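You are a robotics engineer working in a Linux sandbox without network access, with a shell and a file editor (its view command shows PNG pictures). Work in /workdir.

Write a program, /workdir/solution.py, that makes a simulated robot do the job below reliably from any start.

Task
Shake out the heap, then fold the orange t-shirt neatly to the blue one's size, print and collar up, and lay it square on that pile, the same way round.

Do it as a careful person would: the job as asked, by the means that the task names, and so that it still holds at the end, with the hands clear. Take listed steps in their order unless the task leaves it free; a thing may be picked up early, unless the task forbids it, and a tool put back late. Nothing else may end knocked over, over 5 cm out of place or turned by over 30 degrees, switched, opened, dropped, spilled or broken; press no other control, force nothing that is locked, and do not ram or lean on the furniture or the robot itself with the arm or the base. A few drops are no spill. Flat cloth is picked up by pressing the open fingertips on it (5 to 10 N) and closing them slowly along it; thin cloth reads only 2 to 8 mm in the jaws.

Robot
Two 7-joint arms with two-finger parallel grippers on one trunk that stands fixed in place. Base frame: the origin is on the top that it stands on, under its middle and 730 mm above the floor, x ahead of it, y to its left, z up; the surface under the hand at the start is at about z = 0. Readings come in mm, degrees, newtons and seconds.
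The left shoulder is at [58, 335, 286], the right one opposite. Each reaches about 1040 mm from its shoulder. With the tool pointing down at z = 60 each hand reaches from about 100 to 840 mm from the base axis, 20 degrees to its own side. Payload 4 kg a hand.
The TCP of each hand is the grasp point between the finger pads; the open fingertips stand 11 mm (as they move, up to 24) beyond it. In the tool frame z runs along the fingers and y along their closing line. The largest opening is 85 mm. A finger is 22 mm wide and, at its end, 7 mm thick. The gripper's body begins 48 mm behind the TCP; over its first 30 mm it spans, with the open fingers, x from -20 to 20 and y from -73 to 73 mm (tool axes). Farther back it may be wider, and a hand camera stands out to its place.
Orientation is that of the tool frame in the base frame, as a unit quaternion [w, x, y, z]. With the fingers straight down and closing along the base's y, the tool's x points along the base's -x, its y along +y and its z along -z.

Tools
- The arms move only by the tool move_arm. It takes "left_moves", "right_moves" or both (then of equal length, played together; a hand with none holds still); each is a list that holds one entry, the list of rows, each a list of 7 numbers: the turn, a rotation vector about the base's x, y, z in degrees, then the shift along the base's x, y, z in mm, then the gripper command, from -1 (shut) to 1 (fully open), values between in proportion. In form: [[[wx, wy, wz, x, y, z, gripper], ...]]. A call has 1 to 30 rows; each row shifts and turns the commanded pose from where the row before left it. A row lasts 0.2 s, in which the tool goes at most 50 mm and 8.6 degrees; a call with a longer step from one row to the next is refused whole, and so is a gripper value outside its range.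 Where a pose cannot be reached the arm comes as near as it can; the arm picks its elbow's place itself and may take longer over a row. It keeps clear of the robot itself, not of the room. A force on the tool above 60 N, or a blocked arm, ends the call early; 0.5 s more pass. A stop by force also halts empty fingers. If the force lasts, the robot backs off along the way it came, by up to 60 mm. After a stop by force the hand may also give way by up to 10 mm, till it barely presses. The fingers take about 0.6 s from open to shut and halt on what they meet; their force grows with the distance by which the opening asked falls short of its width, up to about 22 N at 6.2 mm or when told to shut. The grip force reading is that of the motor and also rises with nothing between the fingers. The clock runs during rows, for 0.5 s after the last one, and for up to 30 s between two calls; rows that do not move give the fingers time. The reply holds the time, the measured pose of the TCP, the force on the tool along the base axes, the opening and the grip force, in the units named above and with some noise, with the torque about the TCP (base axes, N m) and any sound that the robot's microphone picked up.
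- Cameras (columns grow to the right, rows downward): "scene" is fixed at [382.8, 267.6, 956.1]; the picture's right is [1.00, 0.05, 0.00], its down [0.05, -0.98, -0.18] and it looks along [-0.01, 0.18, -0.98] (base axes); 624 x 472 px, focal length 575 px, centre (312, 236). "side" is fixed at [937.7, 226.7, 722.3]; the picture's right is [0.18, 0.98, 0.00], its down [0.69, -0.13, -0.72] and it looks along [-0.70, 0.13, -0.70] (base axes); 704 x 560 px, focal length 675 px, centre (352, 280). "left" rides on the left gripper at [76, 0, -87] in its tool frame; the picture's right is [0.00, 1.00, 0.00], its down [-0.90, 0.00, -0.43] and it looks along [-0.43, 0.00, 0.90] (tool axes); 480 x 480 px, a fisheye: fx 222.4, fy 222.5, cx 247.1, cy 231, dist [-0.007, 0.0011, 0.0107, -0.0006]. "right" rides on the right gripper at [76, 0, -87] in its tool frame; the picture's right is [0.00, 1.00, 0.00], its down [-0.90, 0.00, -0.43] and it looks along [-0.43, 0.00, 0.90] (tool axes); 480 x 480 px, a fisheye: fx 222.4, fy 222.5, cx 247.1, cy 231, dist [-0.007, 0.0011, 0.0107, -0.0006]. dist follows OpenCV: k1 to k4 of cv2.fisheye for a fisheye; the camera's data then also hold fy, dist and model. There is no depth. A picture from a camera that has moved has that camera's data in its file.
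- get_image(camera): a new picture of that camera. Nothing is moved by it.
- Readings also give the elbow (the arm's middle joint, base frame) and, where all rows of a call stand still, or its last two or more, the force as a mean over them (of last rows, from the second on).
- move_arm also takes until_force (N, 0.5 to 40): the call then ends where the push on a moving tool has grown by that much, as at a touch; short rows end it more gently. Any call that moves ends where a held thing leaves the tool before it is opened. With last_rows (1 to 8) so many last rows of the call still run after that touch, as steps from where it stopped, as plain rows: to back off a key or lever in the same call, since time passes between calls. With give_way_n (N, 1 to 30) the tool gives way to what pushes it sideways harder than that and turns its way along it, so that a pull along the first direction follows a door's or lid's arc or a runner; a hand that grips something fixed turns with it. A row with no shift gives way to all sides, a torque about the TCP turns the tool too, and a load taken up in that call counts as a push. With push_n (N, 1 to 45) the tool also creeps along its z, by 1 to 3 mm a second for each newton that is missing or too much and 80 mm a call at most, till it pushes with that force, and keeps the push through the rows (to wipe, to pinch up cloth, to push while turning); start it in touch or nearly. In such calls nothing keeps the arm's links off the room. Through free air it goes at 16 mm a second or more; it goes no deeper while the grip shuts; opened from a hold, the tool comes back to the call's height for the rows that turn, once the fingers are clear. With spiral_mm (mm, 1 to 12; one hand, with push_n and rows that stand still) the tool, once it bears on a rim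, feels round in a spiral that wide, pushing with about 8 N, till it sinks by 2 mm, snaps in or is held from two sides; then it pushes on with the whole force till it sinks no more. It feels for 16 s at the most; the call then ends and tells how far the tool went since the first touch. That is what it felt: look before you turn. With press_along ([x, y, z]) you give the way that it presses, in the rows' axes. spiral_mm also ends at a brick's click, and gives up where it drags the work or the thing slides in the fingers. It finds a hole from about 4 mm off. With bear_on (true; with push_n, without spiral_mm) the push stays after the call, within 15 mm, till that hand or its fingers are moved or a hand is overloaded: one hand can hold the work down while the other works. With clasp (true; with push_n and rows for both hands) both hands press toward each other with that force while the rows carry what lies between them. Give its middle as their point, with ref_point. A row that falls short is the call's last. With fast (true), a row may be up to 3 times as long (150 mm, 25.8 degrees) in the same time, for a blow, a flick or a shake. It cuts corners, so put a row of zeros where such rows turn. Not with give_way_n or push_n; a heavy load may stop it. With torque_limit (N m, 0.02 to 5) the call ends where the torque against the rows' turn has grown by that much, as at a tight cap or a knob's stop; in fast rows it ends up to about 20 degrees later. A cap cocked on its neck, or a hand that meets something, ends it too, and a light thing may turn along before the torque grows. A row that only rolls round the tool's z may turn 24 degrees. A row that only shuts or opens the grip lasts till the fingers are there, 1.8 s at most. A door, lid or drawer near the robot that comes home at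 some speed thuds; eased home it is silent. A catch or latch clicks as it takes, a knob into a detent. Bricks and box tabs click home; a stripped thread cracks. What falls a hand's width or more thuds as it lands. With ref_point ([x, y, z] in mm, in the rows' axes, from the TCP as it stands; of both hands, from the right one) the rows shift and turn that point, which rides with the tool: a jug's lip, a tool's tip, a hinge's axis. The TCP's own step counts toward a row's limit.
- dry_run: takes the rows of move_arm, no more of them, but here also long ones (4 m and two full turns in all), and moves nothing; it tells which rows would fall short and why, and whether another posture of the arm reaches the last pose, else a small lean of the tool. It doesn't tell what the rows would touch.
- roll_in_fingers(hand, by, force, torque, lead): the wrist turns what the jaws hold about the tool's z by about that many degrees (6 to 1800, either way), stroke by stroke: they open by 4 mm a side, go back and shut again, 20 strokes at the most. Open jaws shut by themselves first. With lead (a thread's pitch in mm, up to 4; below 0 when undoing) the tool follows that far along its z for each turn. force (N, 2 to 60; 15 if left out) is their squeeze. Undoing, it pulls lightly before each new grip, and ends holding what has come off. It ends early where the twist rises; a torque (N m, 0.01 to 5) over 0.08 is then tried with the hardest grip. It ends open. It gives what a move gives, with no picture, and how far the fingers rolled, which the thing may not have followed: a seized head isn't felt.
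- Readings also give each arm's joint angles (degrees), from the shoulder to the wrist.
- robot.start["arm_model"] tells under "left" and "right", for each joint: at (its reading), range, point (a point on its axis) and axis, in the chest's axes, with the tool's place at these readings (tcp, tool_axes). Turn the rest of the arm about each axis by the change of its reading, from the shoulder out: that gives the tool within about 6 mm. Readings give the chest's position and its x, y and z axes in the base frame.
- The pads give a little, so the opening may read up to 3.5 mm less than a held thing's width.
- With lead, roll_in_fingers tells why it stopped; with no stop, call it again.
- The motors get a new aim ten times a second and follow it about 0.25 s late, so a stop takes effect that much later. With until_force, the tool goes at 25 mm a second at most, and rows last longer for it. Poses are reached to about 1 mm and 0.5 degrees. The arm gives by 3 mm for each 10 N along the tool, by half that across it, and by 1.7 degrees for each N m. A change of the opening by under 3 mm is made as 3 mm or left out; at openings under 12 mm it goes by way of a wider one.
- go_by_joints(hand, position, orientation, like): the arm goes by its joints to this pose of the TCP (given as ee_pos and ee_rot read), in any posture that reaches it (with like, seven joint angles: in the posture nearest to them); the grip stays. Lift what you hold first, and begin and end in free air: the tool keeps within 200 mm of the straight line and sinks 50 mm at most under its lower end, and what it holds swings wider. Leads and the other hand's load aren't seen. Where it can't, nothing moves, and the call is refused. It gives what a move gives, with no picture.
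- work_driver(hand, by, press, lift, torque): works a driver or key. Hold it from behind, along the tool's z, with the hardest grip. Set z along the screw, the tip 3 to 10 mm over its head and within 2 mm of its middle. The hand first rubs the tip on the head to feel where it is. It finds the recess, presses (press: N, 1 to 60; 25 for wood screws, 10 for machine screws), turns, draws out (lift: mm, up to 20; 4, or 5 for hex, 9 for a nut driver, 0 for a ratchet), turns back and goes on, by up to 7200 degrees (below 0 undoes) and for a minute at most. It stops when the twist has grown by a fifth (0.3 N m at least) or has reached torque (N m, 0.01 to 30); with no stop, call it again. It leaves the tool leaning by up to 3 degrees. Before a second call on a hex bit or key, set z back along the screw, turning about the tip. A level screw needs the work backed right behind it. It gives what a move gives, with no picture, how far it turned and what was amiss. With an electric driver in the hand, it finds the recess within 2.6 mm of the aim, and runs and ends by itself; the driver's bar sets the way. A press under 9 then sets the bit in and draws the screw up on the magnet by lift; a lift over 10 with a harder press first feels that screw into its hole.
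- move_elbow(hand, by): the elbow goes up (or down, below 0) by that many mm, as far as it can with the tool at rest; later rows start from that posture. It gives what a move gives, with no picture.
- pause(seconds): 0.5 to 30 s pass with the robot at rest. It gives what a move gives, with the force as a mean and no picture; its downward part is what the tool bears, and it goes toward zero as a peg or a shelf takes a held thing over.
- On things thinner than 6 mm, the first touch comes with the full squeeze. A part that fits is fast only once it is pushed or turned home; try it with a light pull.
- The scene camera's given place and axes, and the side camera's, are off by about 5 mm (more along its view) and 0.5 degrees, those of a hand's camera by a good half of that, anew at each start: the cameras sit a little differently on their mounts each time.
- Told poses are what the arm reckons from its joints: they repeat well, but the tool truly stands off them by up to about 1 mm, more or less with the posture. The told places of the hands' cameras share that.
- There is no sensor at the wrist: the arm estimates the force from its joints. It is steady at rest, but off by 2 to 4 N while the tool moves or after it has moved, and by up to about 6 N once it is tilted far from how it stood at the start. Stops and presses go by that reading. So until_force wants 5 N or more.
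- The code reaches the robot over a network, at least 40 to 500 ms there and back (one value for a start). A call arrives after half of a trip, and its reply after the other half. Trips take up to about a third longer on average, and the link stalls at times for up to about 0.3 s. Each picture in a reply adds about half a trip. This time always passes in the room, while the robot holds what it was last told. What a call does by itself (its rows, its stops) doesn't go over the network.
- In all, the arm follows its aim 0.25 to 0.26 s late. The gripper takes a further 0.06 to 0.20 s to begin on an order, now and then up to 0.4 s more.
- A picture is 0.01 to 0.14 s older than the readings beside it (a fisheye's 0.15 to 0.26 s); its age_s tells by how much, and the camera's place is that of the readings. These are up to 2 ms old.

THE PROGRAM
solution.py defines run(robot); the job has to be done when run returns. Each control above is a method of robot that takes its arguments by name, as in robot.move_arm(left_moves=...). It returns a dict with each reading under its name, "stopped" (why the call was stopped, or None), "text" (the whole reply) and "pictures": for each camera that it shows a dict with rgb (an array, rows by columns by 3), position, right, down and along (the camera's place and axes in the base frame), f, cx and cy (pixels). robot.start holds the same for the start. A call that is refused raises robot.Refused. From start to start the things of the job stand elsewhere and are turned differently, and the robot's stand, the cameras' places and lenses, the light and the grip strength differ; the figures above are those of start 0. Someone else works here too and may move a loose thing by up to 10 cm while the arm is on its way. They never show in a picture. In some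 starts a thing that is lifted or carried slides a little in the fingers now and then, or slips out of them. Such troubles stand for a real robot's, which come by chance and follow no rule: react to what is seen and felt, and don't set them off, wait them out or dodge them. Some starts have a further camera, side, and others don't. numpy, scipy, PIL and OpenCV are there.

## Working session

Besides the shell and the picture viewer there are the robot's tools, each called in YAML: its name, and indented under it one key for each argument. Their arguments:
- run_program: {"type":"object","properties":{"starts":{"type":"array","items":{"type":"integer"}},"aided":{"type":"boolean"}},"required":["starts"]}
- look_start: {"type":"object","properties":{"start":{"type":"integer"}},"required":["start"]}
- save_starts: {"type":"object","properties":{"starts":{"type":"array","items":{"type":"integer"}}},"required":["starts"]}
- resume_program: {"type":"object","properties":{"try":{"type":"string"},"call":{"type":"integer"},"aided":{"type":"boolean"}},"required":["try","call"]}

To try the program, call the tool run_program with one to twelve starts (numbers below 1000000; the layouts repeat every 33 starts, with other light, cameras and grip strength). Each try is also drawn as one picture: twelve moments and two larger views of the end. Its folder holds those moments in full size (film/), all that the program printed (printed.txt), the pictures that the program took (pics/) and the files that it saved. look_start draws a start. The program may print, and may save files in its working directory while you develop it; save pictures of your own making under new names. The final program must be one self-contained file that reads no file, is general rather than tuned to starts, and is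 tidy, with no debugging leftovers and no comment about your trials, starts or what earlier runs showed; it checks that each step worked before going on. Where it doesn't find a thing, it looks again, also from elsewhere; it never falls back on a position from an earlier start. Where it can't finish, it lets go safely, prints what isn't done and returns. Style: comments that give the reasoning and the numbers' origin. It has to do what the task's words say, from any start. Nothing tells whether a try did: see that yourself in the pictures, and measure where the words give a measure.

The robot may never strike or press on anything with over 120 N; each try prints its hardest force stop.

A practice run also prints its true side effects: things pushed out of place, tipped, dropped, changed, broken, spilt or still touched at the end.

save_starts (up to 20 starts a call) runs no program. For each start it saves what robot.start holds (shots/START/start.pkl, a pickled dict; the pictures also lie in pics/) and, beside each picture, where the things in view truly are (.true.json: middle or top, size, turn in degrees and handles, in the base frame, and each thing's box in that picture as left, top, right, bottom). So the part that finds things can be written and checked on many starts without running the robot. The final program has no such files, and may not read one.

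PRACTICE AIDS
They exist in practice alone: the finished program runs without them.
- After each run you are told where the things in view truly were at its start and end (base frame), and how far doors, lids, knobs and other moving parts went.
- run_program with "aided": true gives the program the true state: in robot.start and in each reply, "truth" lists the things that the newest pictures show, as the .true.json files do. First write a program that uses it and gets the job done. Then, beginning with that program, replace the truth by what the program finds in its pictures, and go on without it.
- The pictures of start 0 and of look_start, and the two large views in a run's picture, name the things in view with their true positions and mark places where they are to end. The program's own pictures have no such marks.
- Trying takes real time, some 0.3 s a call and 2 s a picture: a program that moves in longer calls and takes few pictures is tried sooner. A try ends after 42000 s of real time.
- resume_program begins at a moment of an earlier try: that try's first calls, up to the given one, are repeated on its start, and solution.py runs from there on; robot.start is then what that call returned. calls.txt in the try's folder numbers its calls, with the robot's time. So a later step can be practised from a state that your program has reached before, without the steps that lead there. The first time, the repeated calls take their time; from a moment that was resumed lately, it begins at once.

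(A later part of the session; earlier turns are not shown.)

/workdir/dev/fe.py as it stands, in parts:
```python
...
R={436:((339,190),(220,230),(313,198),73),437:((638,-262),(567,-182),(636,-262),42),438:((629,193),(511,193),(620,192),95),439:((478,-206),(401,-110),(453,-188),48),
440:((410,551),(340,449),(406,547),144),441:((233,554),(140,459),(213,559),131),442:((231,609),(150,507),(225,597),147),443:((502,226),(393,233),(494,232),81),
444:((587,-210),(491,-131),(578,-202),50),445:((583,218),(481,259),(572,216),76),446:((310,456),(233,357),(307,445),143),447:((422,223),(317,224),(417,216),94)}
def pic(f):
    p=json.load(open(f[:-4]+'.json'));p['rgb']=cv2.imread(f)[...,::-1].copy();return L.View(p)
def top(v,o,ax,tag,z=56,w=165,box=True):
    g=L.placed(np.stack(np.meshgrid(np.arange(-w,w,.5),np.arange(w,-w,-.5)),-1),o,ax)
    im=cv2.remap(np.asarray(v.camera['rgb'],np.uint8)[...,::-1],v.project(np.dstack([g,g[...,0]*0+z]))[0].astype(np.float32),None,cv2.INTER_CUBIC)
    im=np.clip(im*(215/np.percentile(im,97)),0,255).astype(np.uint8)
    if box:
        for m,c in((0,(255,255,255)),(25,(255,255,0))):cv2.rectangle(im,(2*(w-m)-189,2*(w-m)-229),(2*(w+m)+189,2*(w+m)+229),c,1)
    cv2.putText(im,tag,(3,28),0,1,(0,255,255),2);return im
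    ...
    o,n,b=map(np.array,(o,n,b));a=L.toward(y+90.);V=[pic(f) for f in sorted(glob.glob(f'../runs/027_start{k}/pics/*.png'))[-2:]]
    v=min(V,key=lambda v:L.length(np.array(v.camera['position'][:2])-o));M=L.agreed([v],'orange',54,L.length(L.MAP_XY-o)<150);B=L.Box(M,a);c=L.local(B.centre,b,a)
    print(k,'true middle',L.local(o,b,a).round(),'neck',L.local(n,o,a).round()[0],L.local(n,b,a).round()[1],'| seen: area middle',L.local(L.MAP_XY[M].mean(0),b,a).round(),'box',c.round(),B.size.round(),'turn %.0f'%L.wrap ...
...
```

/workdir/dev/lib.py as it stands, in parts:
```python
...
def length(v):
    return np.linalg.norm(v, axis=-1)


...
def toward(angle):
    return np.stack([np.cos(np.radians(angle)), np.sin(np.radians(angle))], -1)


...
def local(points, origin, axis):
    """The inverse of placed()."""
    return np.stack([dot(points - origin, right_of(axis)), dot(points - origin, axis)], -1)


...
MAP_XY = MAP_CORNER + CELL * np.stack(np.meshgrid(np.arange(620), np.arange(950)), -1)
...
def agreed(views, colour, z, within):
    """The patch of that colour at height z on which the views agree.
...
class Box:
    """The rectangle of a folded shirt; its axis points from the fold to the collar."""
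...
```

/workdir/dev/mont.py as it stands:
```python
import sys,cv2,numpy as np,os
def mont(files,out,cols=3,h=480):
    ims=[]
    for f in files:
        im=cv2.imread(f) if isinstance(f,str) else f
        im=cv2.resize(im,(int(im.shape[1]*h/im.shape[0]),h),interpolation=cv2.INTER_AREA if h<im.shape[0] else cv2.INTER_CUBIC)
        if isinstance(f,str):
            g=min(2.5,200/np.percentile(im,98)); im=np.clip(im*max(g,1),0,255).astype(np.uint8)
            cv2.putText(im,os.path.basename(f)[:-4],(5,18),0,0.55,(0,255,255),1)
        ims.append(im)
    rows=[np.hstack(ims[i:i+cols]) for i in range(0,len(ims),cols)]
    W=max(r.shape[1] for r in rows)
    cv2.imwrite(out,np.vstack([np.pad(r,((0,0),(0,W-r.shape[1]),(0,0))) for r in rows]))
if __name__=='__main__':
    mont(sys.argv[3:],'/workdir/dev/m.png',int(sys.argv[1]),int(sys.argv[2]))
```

View /workdir/dev/m.png

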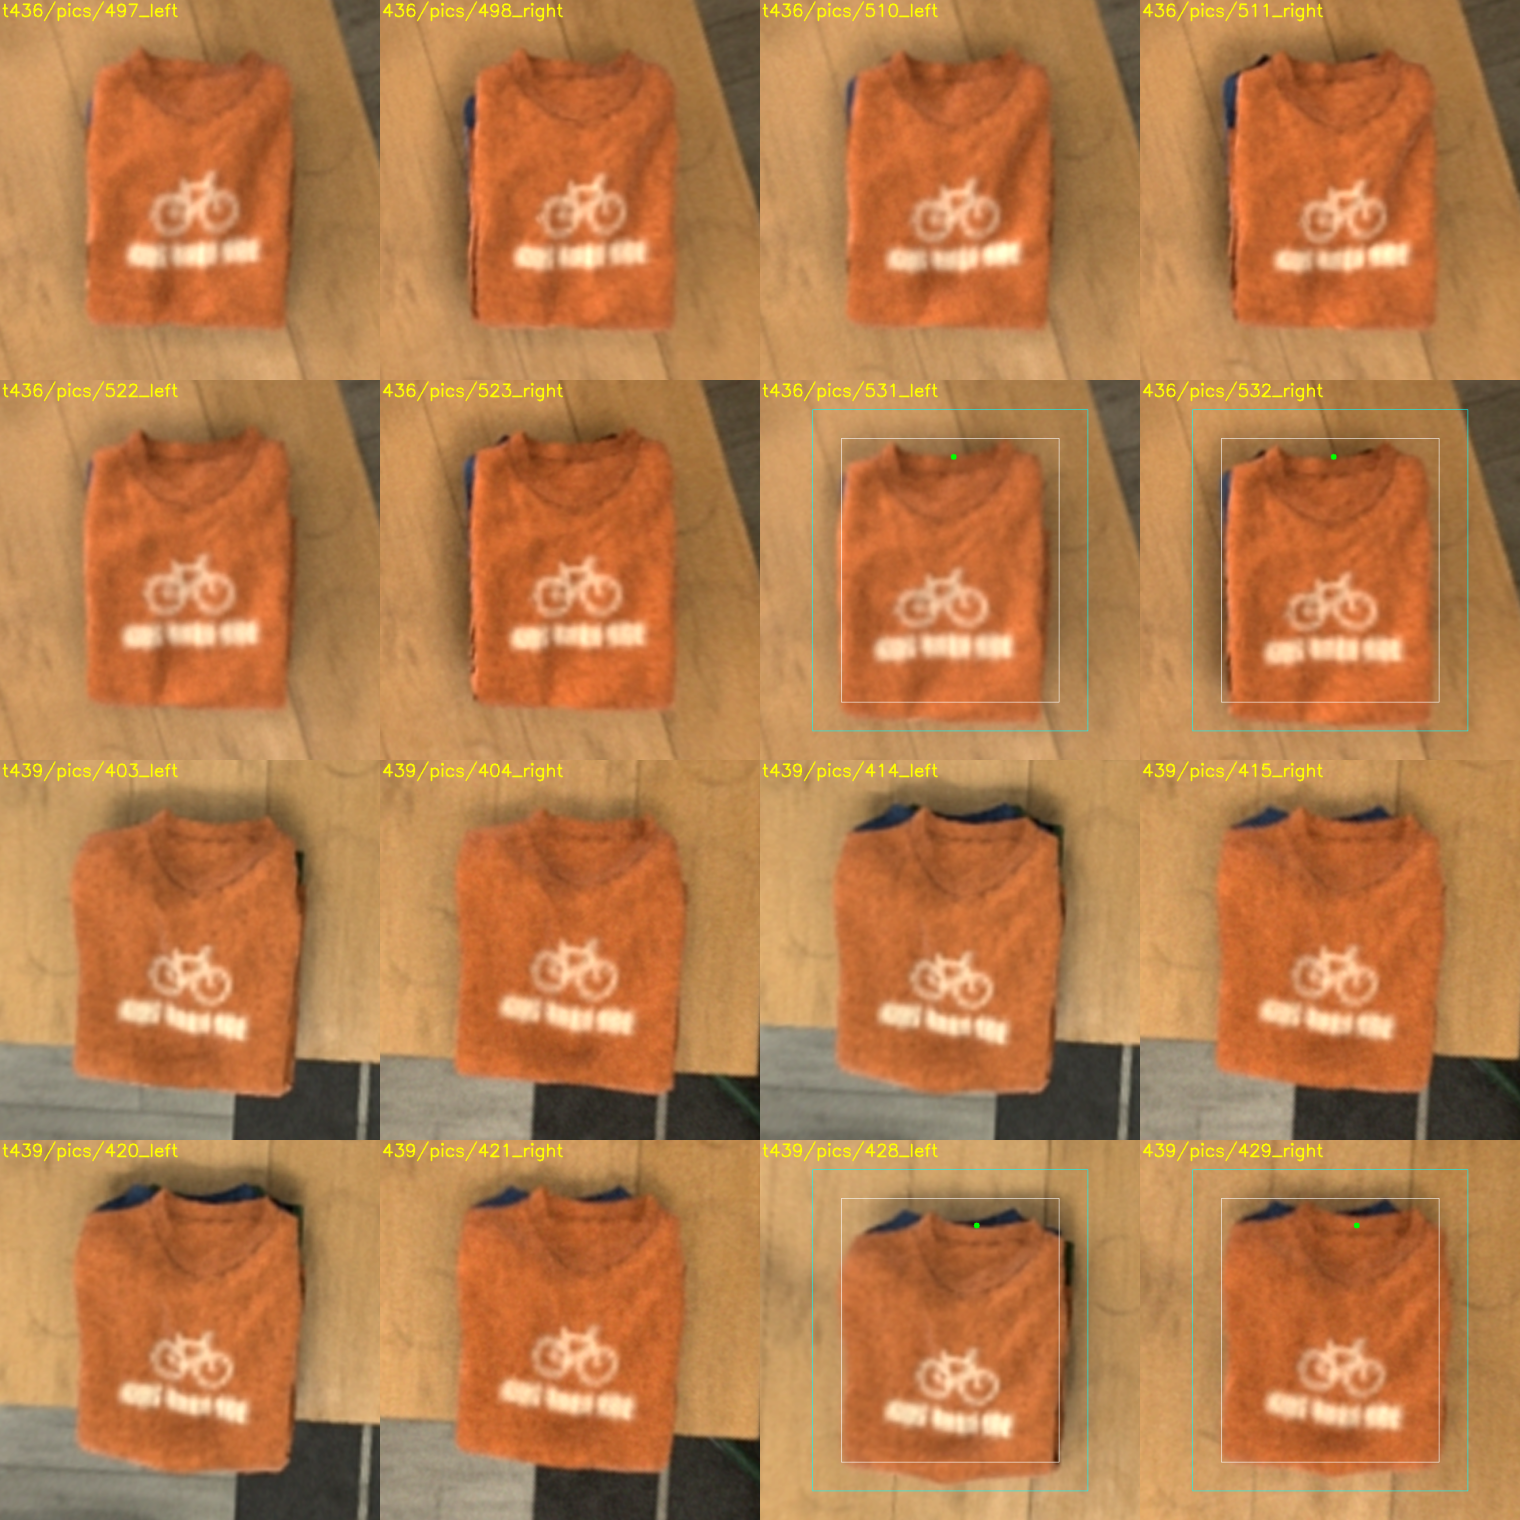

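```bash
cd /workdir/dev; cat > fe3.py <<'EOF'
# every look of a try (nearest hand camera), round the orange cloth
from fe import *
from multiprocessing import Pool
def one(f):
    v=pic(f);c=np.array(v.camera['position']);al=np.array(v.camera['along']);M=L.agreed([v],'orange',10,L.length(L.MAP_XY-L.MIDDLE)<650)
    o=L.MAP_XY[M].mean(0) if M.any() else c[:2]
    im=cv2.resize(top(v,o,np.array([1.,0]),'',z=10,w=290,box=False),(300,300),interpolation=cv2.INTER_AREA);cv2.putText(im,f.split('start')[1][:3]+':'+f.split('/')[-1][:3],(3,22),0,.8,(0,255,255),2)
    return int(f.split('/')[-1][:3]),L.length(c[:2]-o),im
ims=[]
for k in sys.argv[3:]:
    O=Pool(2).map(one,sorted(glob.glob(f'../runs/027_start{k}/pics/*_[lr]*.png'))[4:]);G=[]
    for o in O:
        if G and o[0]-G[-1][-1][0]<=1 and len(G[-1])<2: G[-1].append(o)
        else: G.append([o])
    ims+=[min(g,key=lambda o:o[1])[2] for g in G]
mont(ims,'m.png',int(sys.argv[1]),int(sys.argv[2]))
EOF
OMP_NUM_THREADS=1 python3 fe3.py 11 150 445; cp m.png m1.png; OMP_NUM_THREADS=1 python3 fe3.py 11 150 437 447
```

```text
(no output)
```

View /workdir/dev/m1.png

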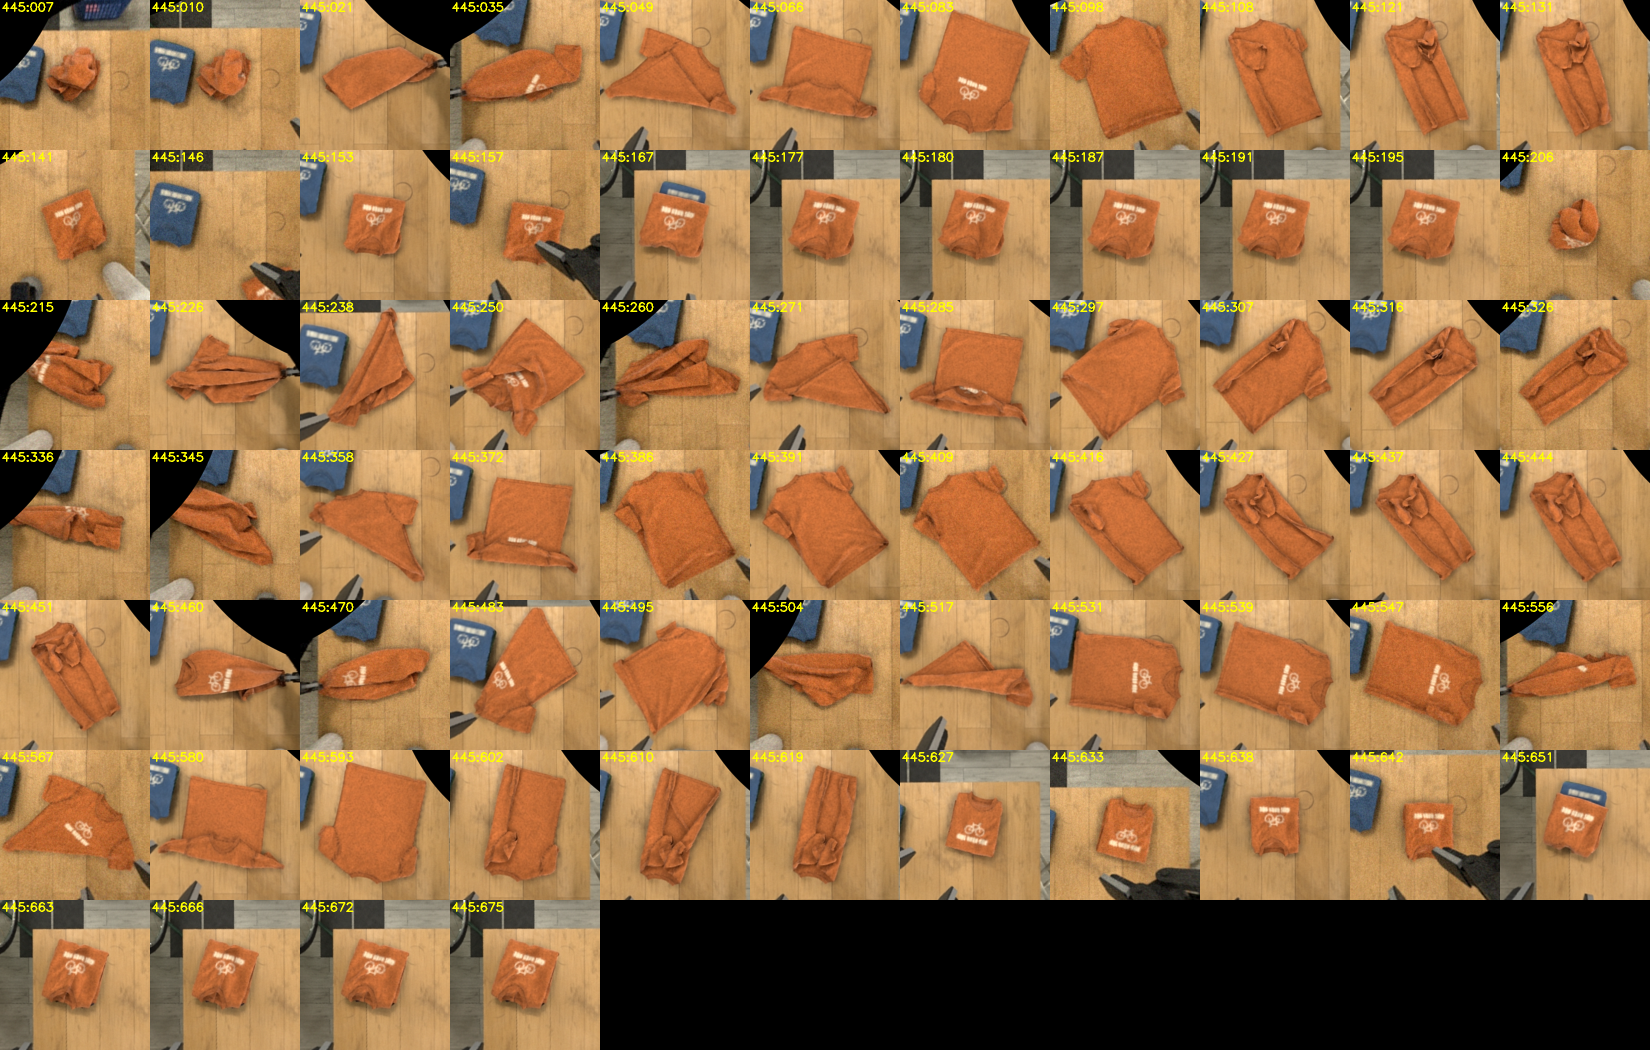

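View /workdir/dev/m.png

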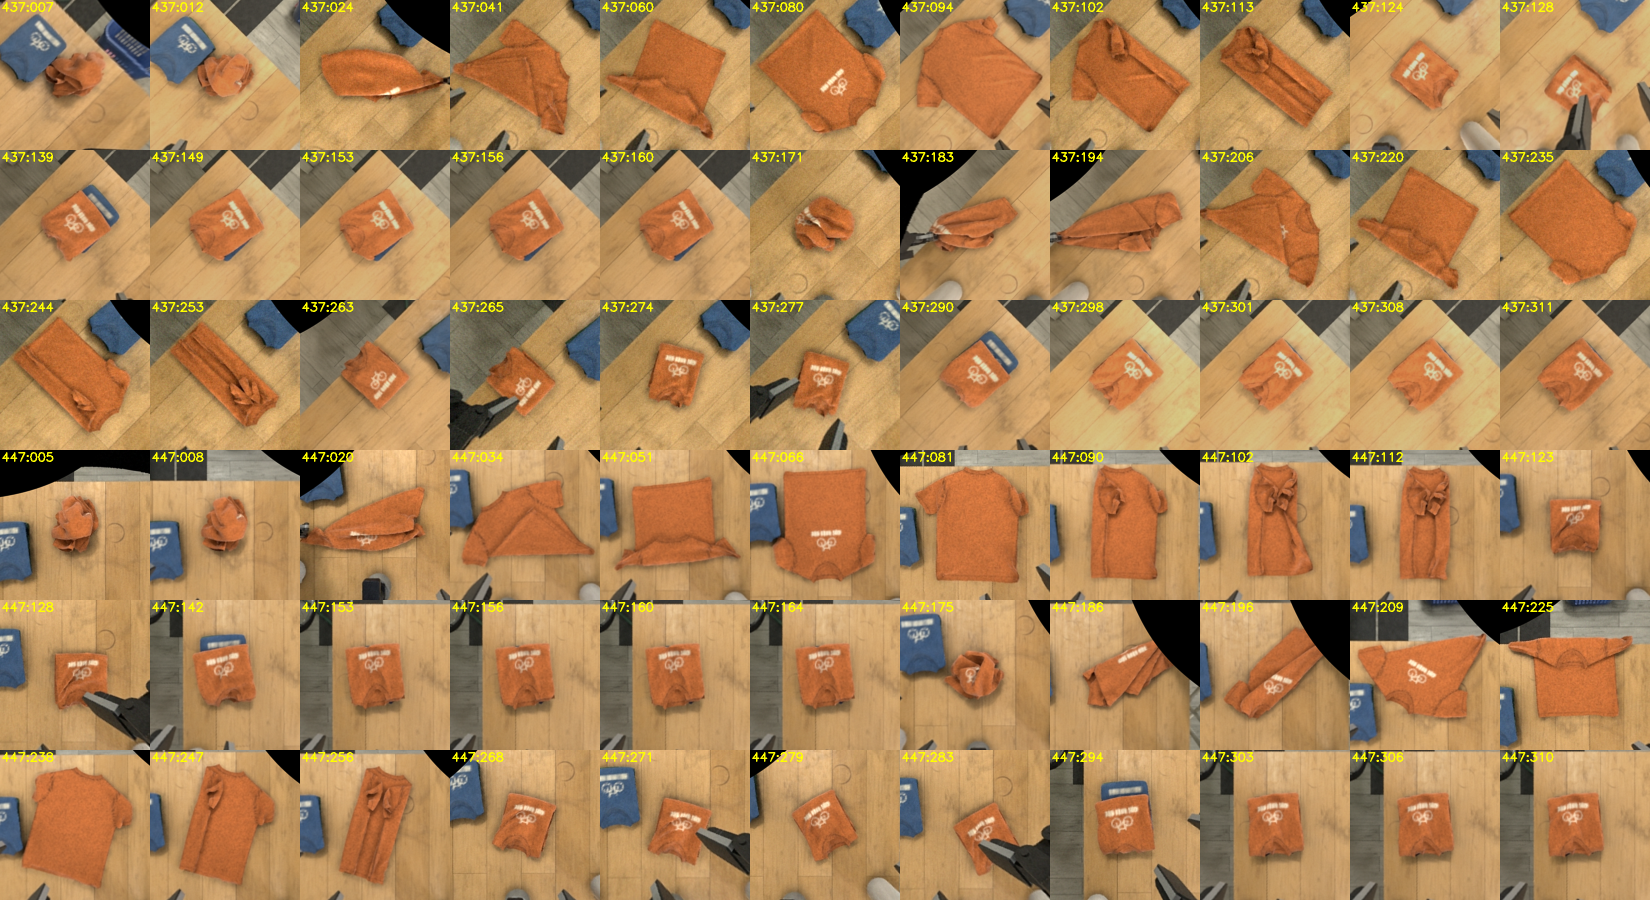

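save_starts:
  starts: [0]

```text
shots/0: start.pkl, pics/000_scene.true.json, pics/000_right.true.json, pics/000_left.true.json, pics/000_side.true.json
```

```bash
cd /workdir/dev; cat > fe4.py <<'EOF'
# the packet's place along the true end pile at each look after the last laying
from fe import *
for k,(o,n,b,y) in R.items():
    o,b=np.array(o),np.array(b);a=L.toward(y+90.);F=sorted(glob.glob(f'../runs/027_start{k}/pics/*.png'));row=[]
    for j in range(1,9):
        V=[pic(f) for f in F[len(F)-2*j:len(F)-2*j+2]];B=L.Box(L.agreed(V,'orange',54,L.length(L.MAP_XY-o)<300),a);c=L.local(B.centre,b,a)[1]
        row.append('%.0f..%.0f'%(c-B.size[1]/2,c+B.size[1]/2))
        if j==(2 if k==439 else 1): f0=c-B.size[1]/2
        if j>2 and c-B.size[1]/2>f0+35: break
    print(k,*row[::-1],sep='  ')
EOF
OMP_NUM_THREADS=1 python3 fe4.py
```

```text
436  -49..154  -113..118  -128..104  -128..105  -129..105  -129..105
437  -48..146  -101..114  -102..113  -102..114  -102..114
438  -63..135  -108..110  -108..110  -108..110
439  -213..-23  -258..-29  -276..-43  -276..-43  -276..-42  -121..99Traceback (most recent call last):
  File "/workdir/dev/fe4.py", line 6, in <module>
    V=[pic(f) for f in F[len(F)-2*j:len(F)-2*j+2]];B=L.Box(L.agreed(V,'orange',54,L.length(L.MAP_XY-o)<300),a);c=L.local(B.centre,b,a)[1]
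                                                     ~~~~~^^^^^^^^^^^^^^^^^^^^^^^^^^^^^^^^^^^^^^^^^^^^^^^^^^^^
  File "/workdir/dev/lib.py", line 256, in __init__
    rim = outline(mask)
  File "/workdir/dev/lib.py", line 162, in outline
    raise Setback("the pictures show nothing where something was expected")
lib.Setback: the pictures show nothing where something was expected
```

```bash
cd /workdir; cmp solution.py runs/027_start447/solution.py && echo "solution.py is the version that was tried"; grep -n -i -E "truth|pickle|open\(|debug|trial" solution.py; cat runs/027_start*/printed.txt | sort | uniq -c
```

```text
solution.py is the version that was tried
      1 Starting over: the collar does not lie in the middle.
      2 Starting over: the fingers hold no cloth.
      2 Starting over: the folded shirt does not lie square on the pile.
      2 Starting over: the folded shirt is out of square.
      2 Starting over: the shirt is not folded to size.
      1 Starting over: the top is not smooth.
```

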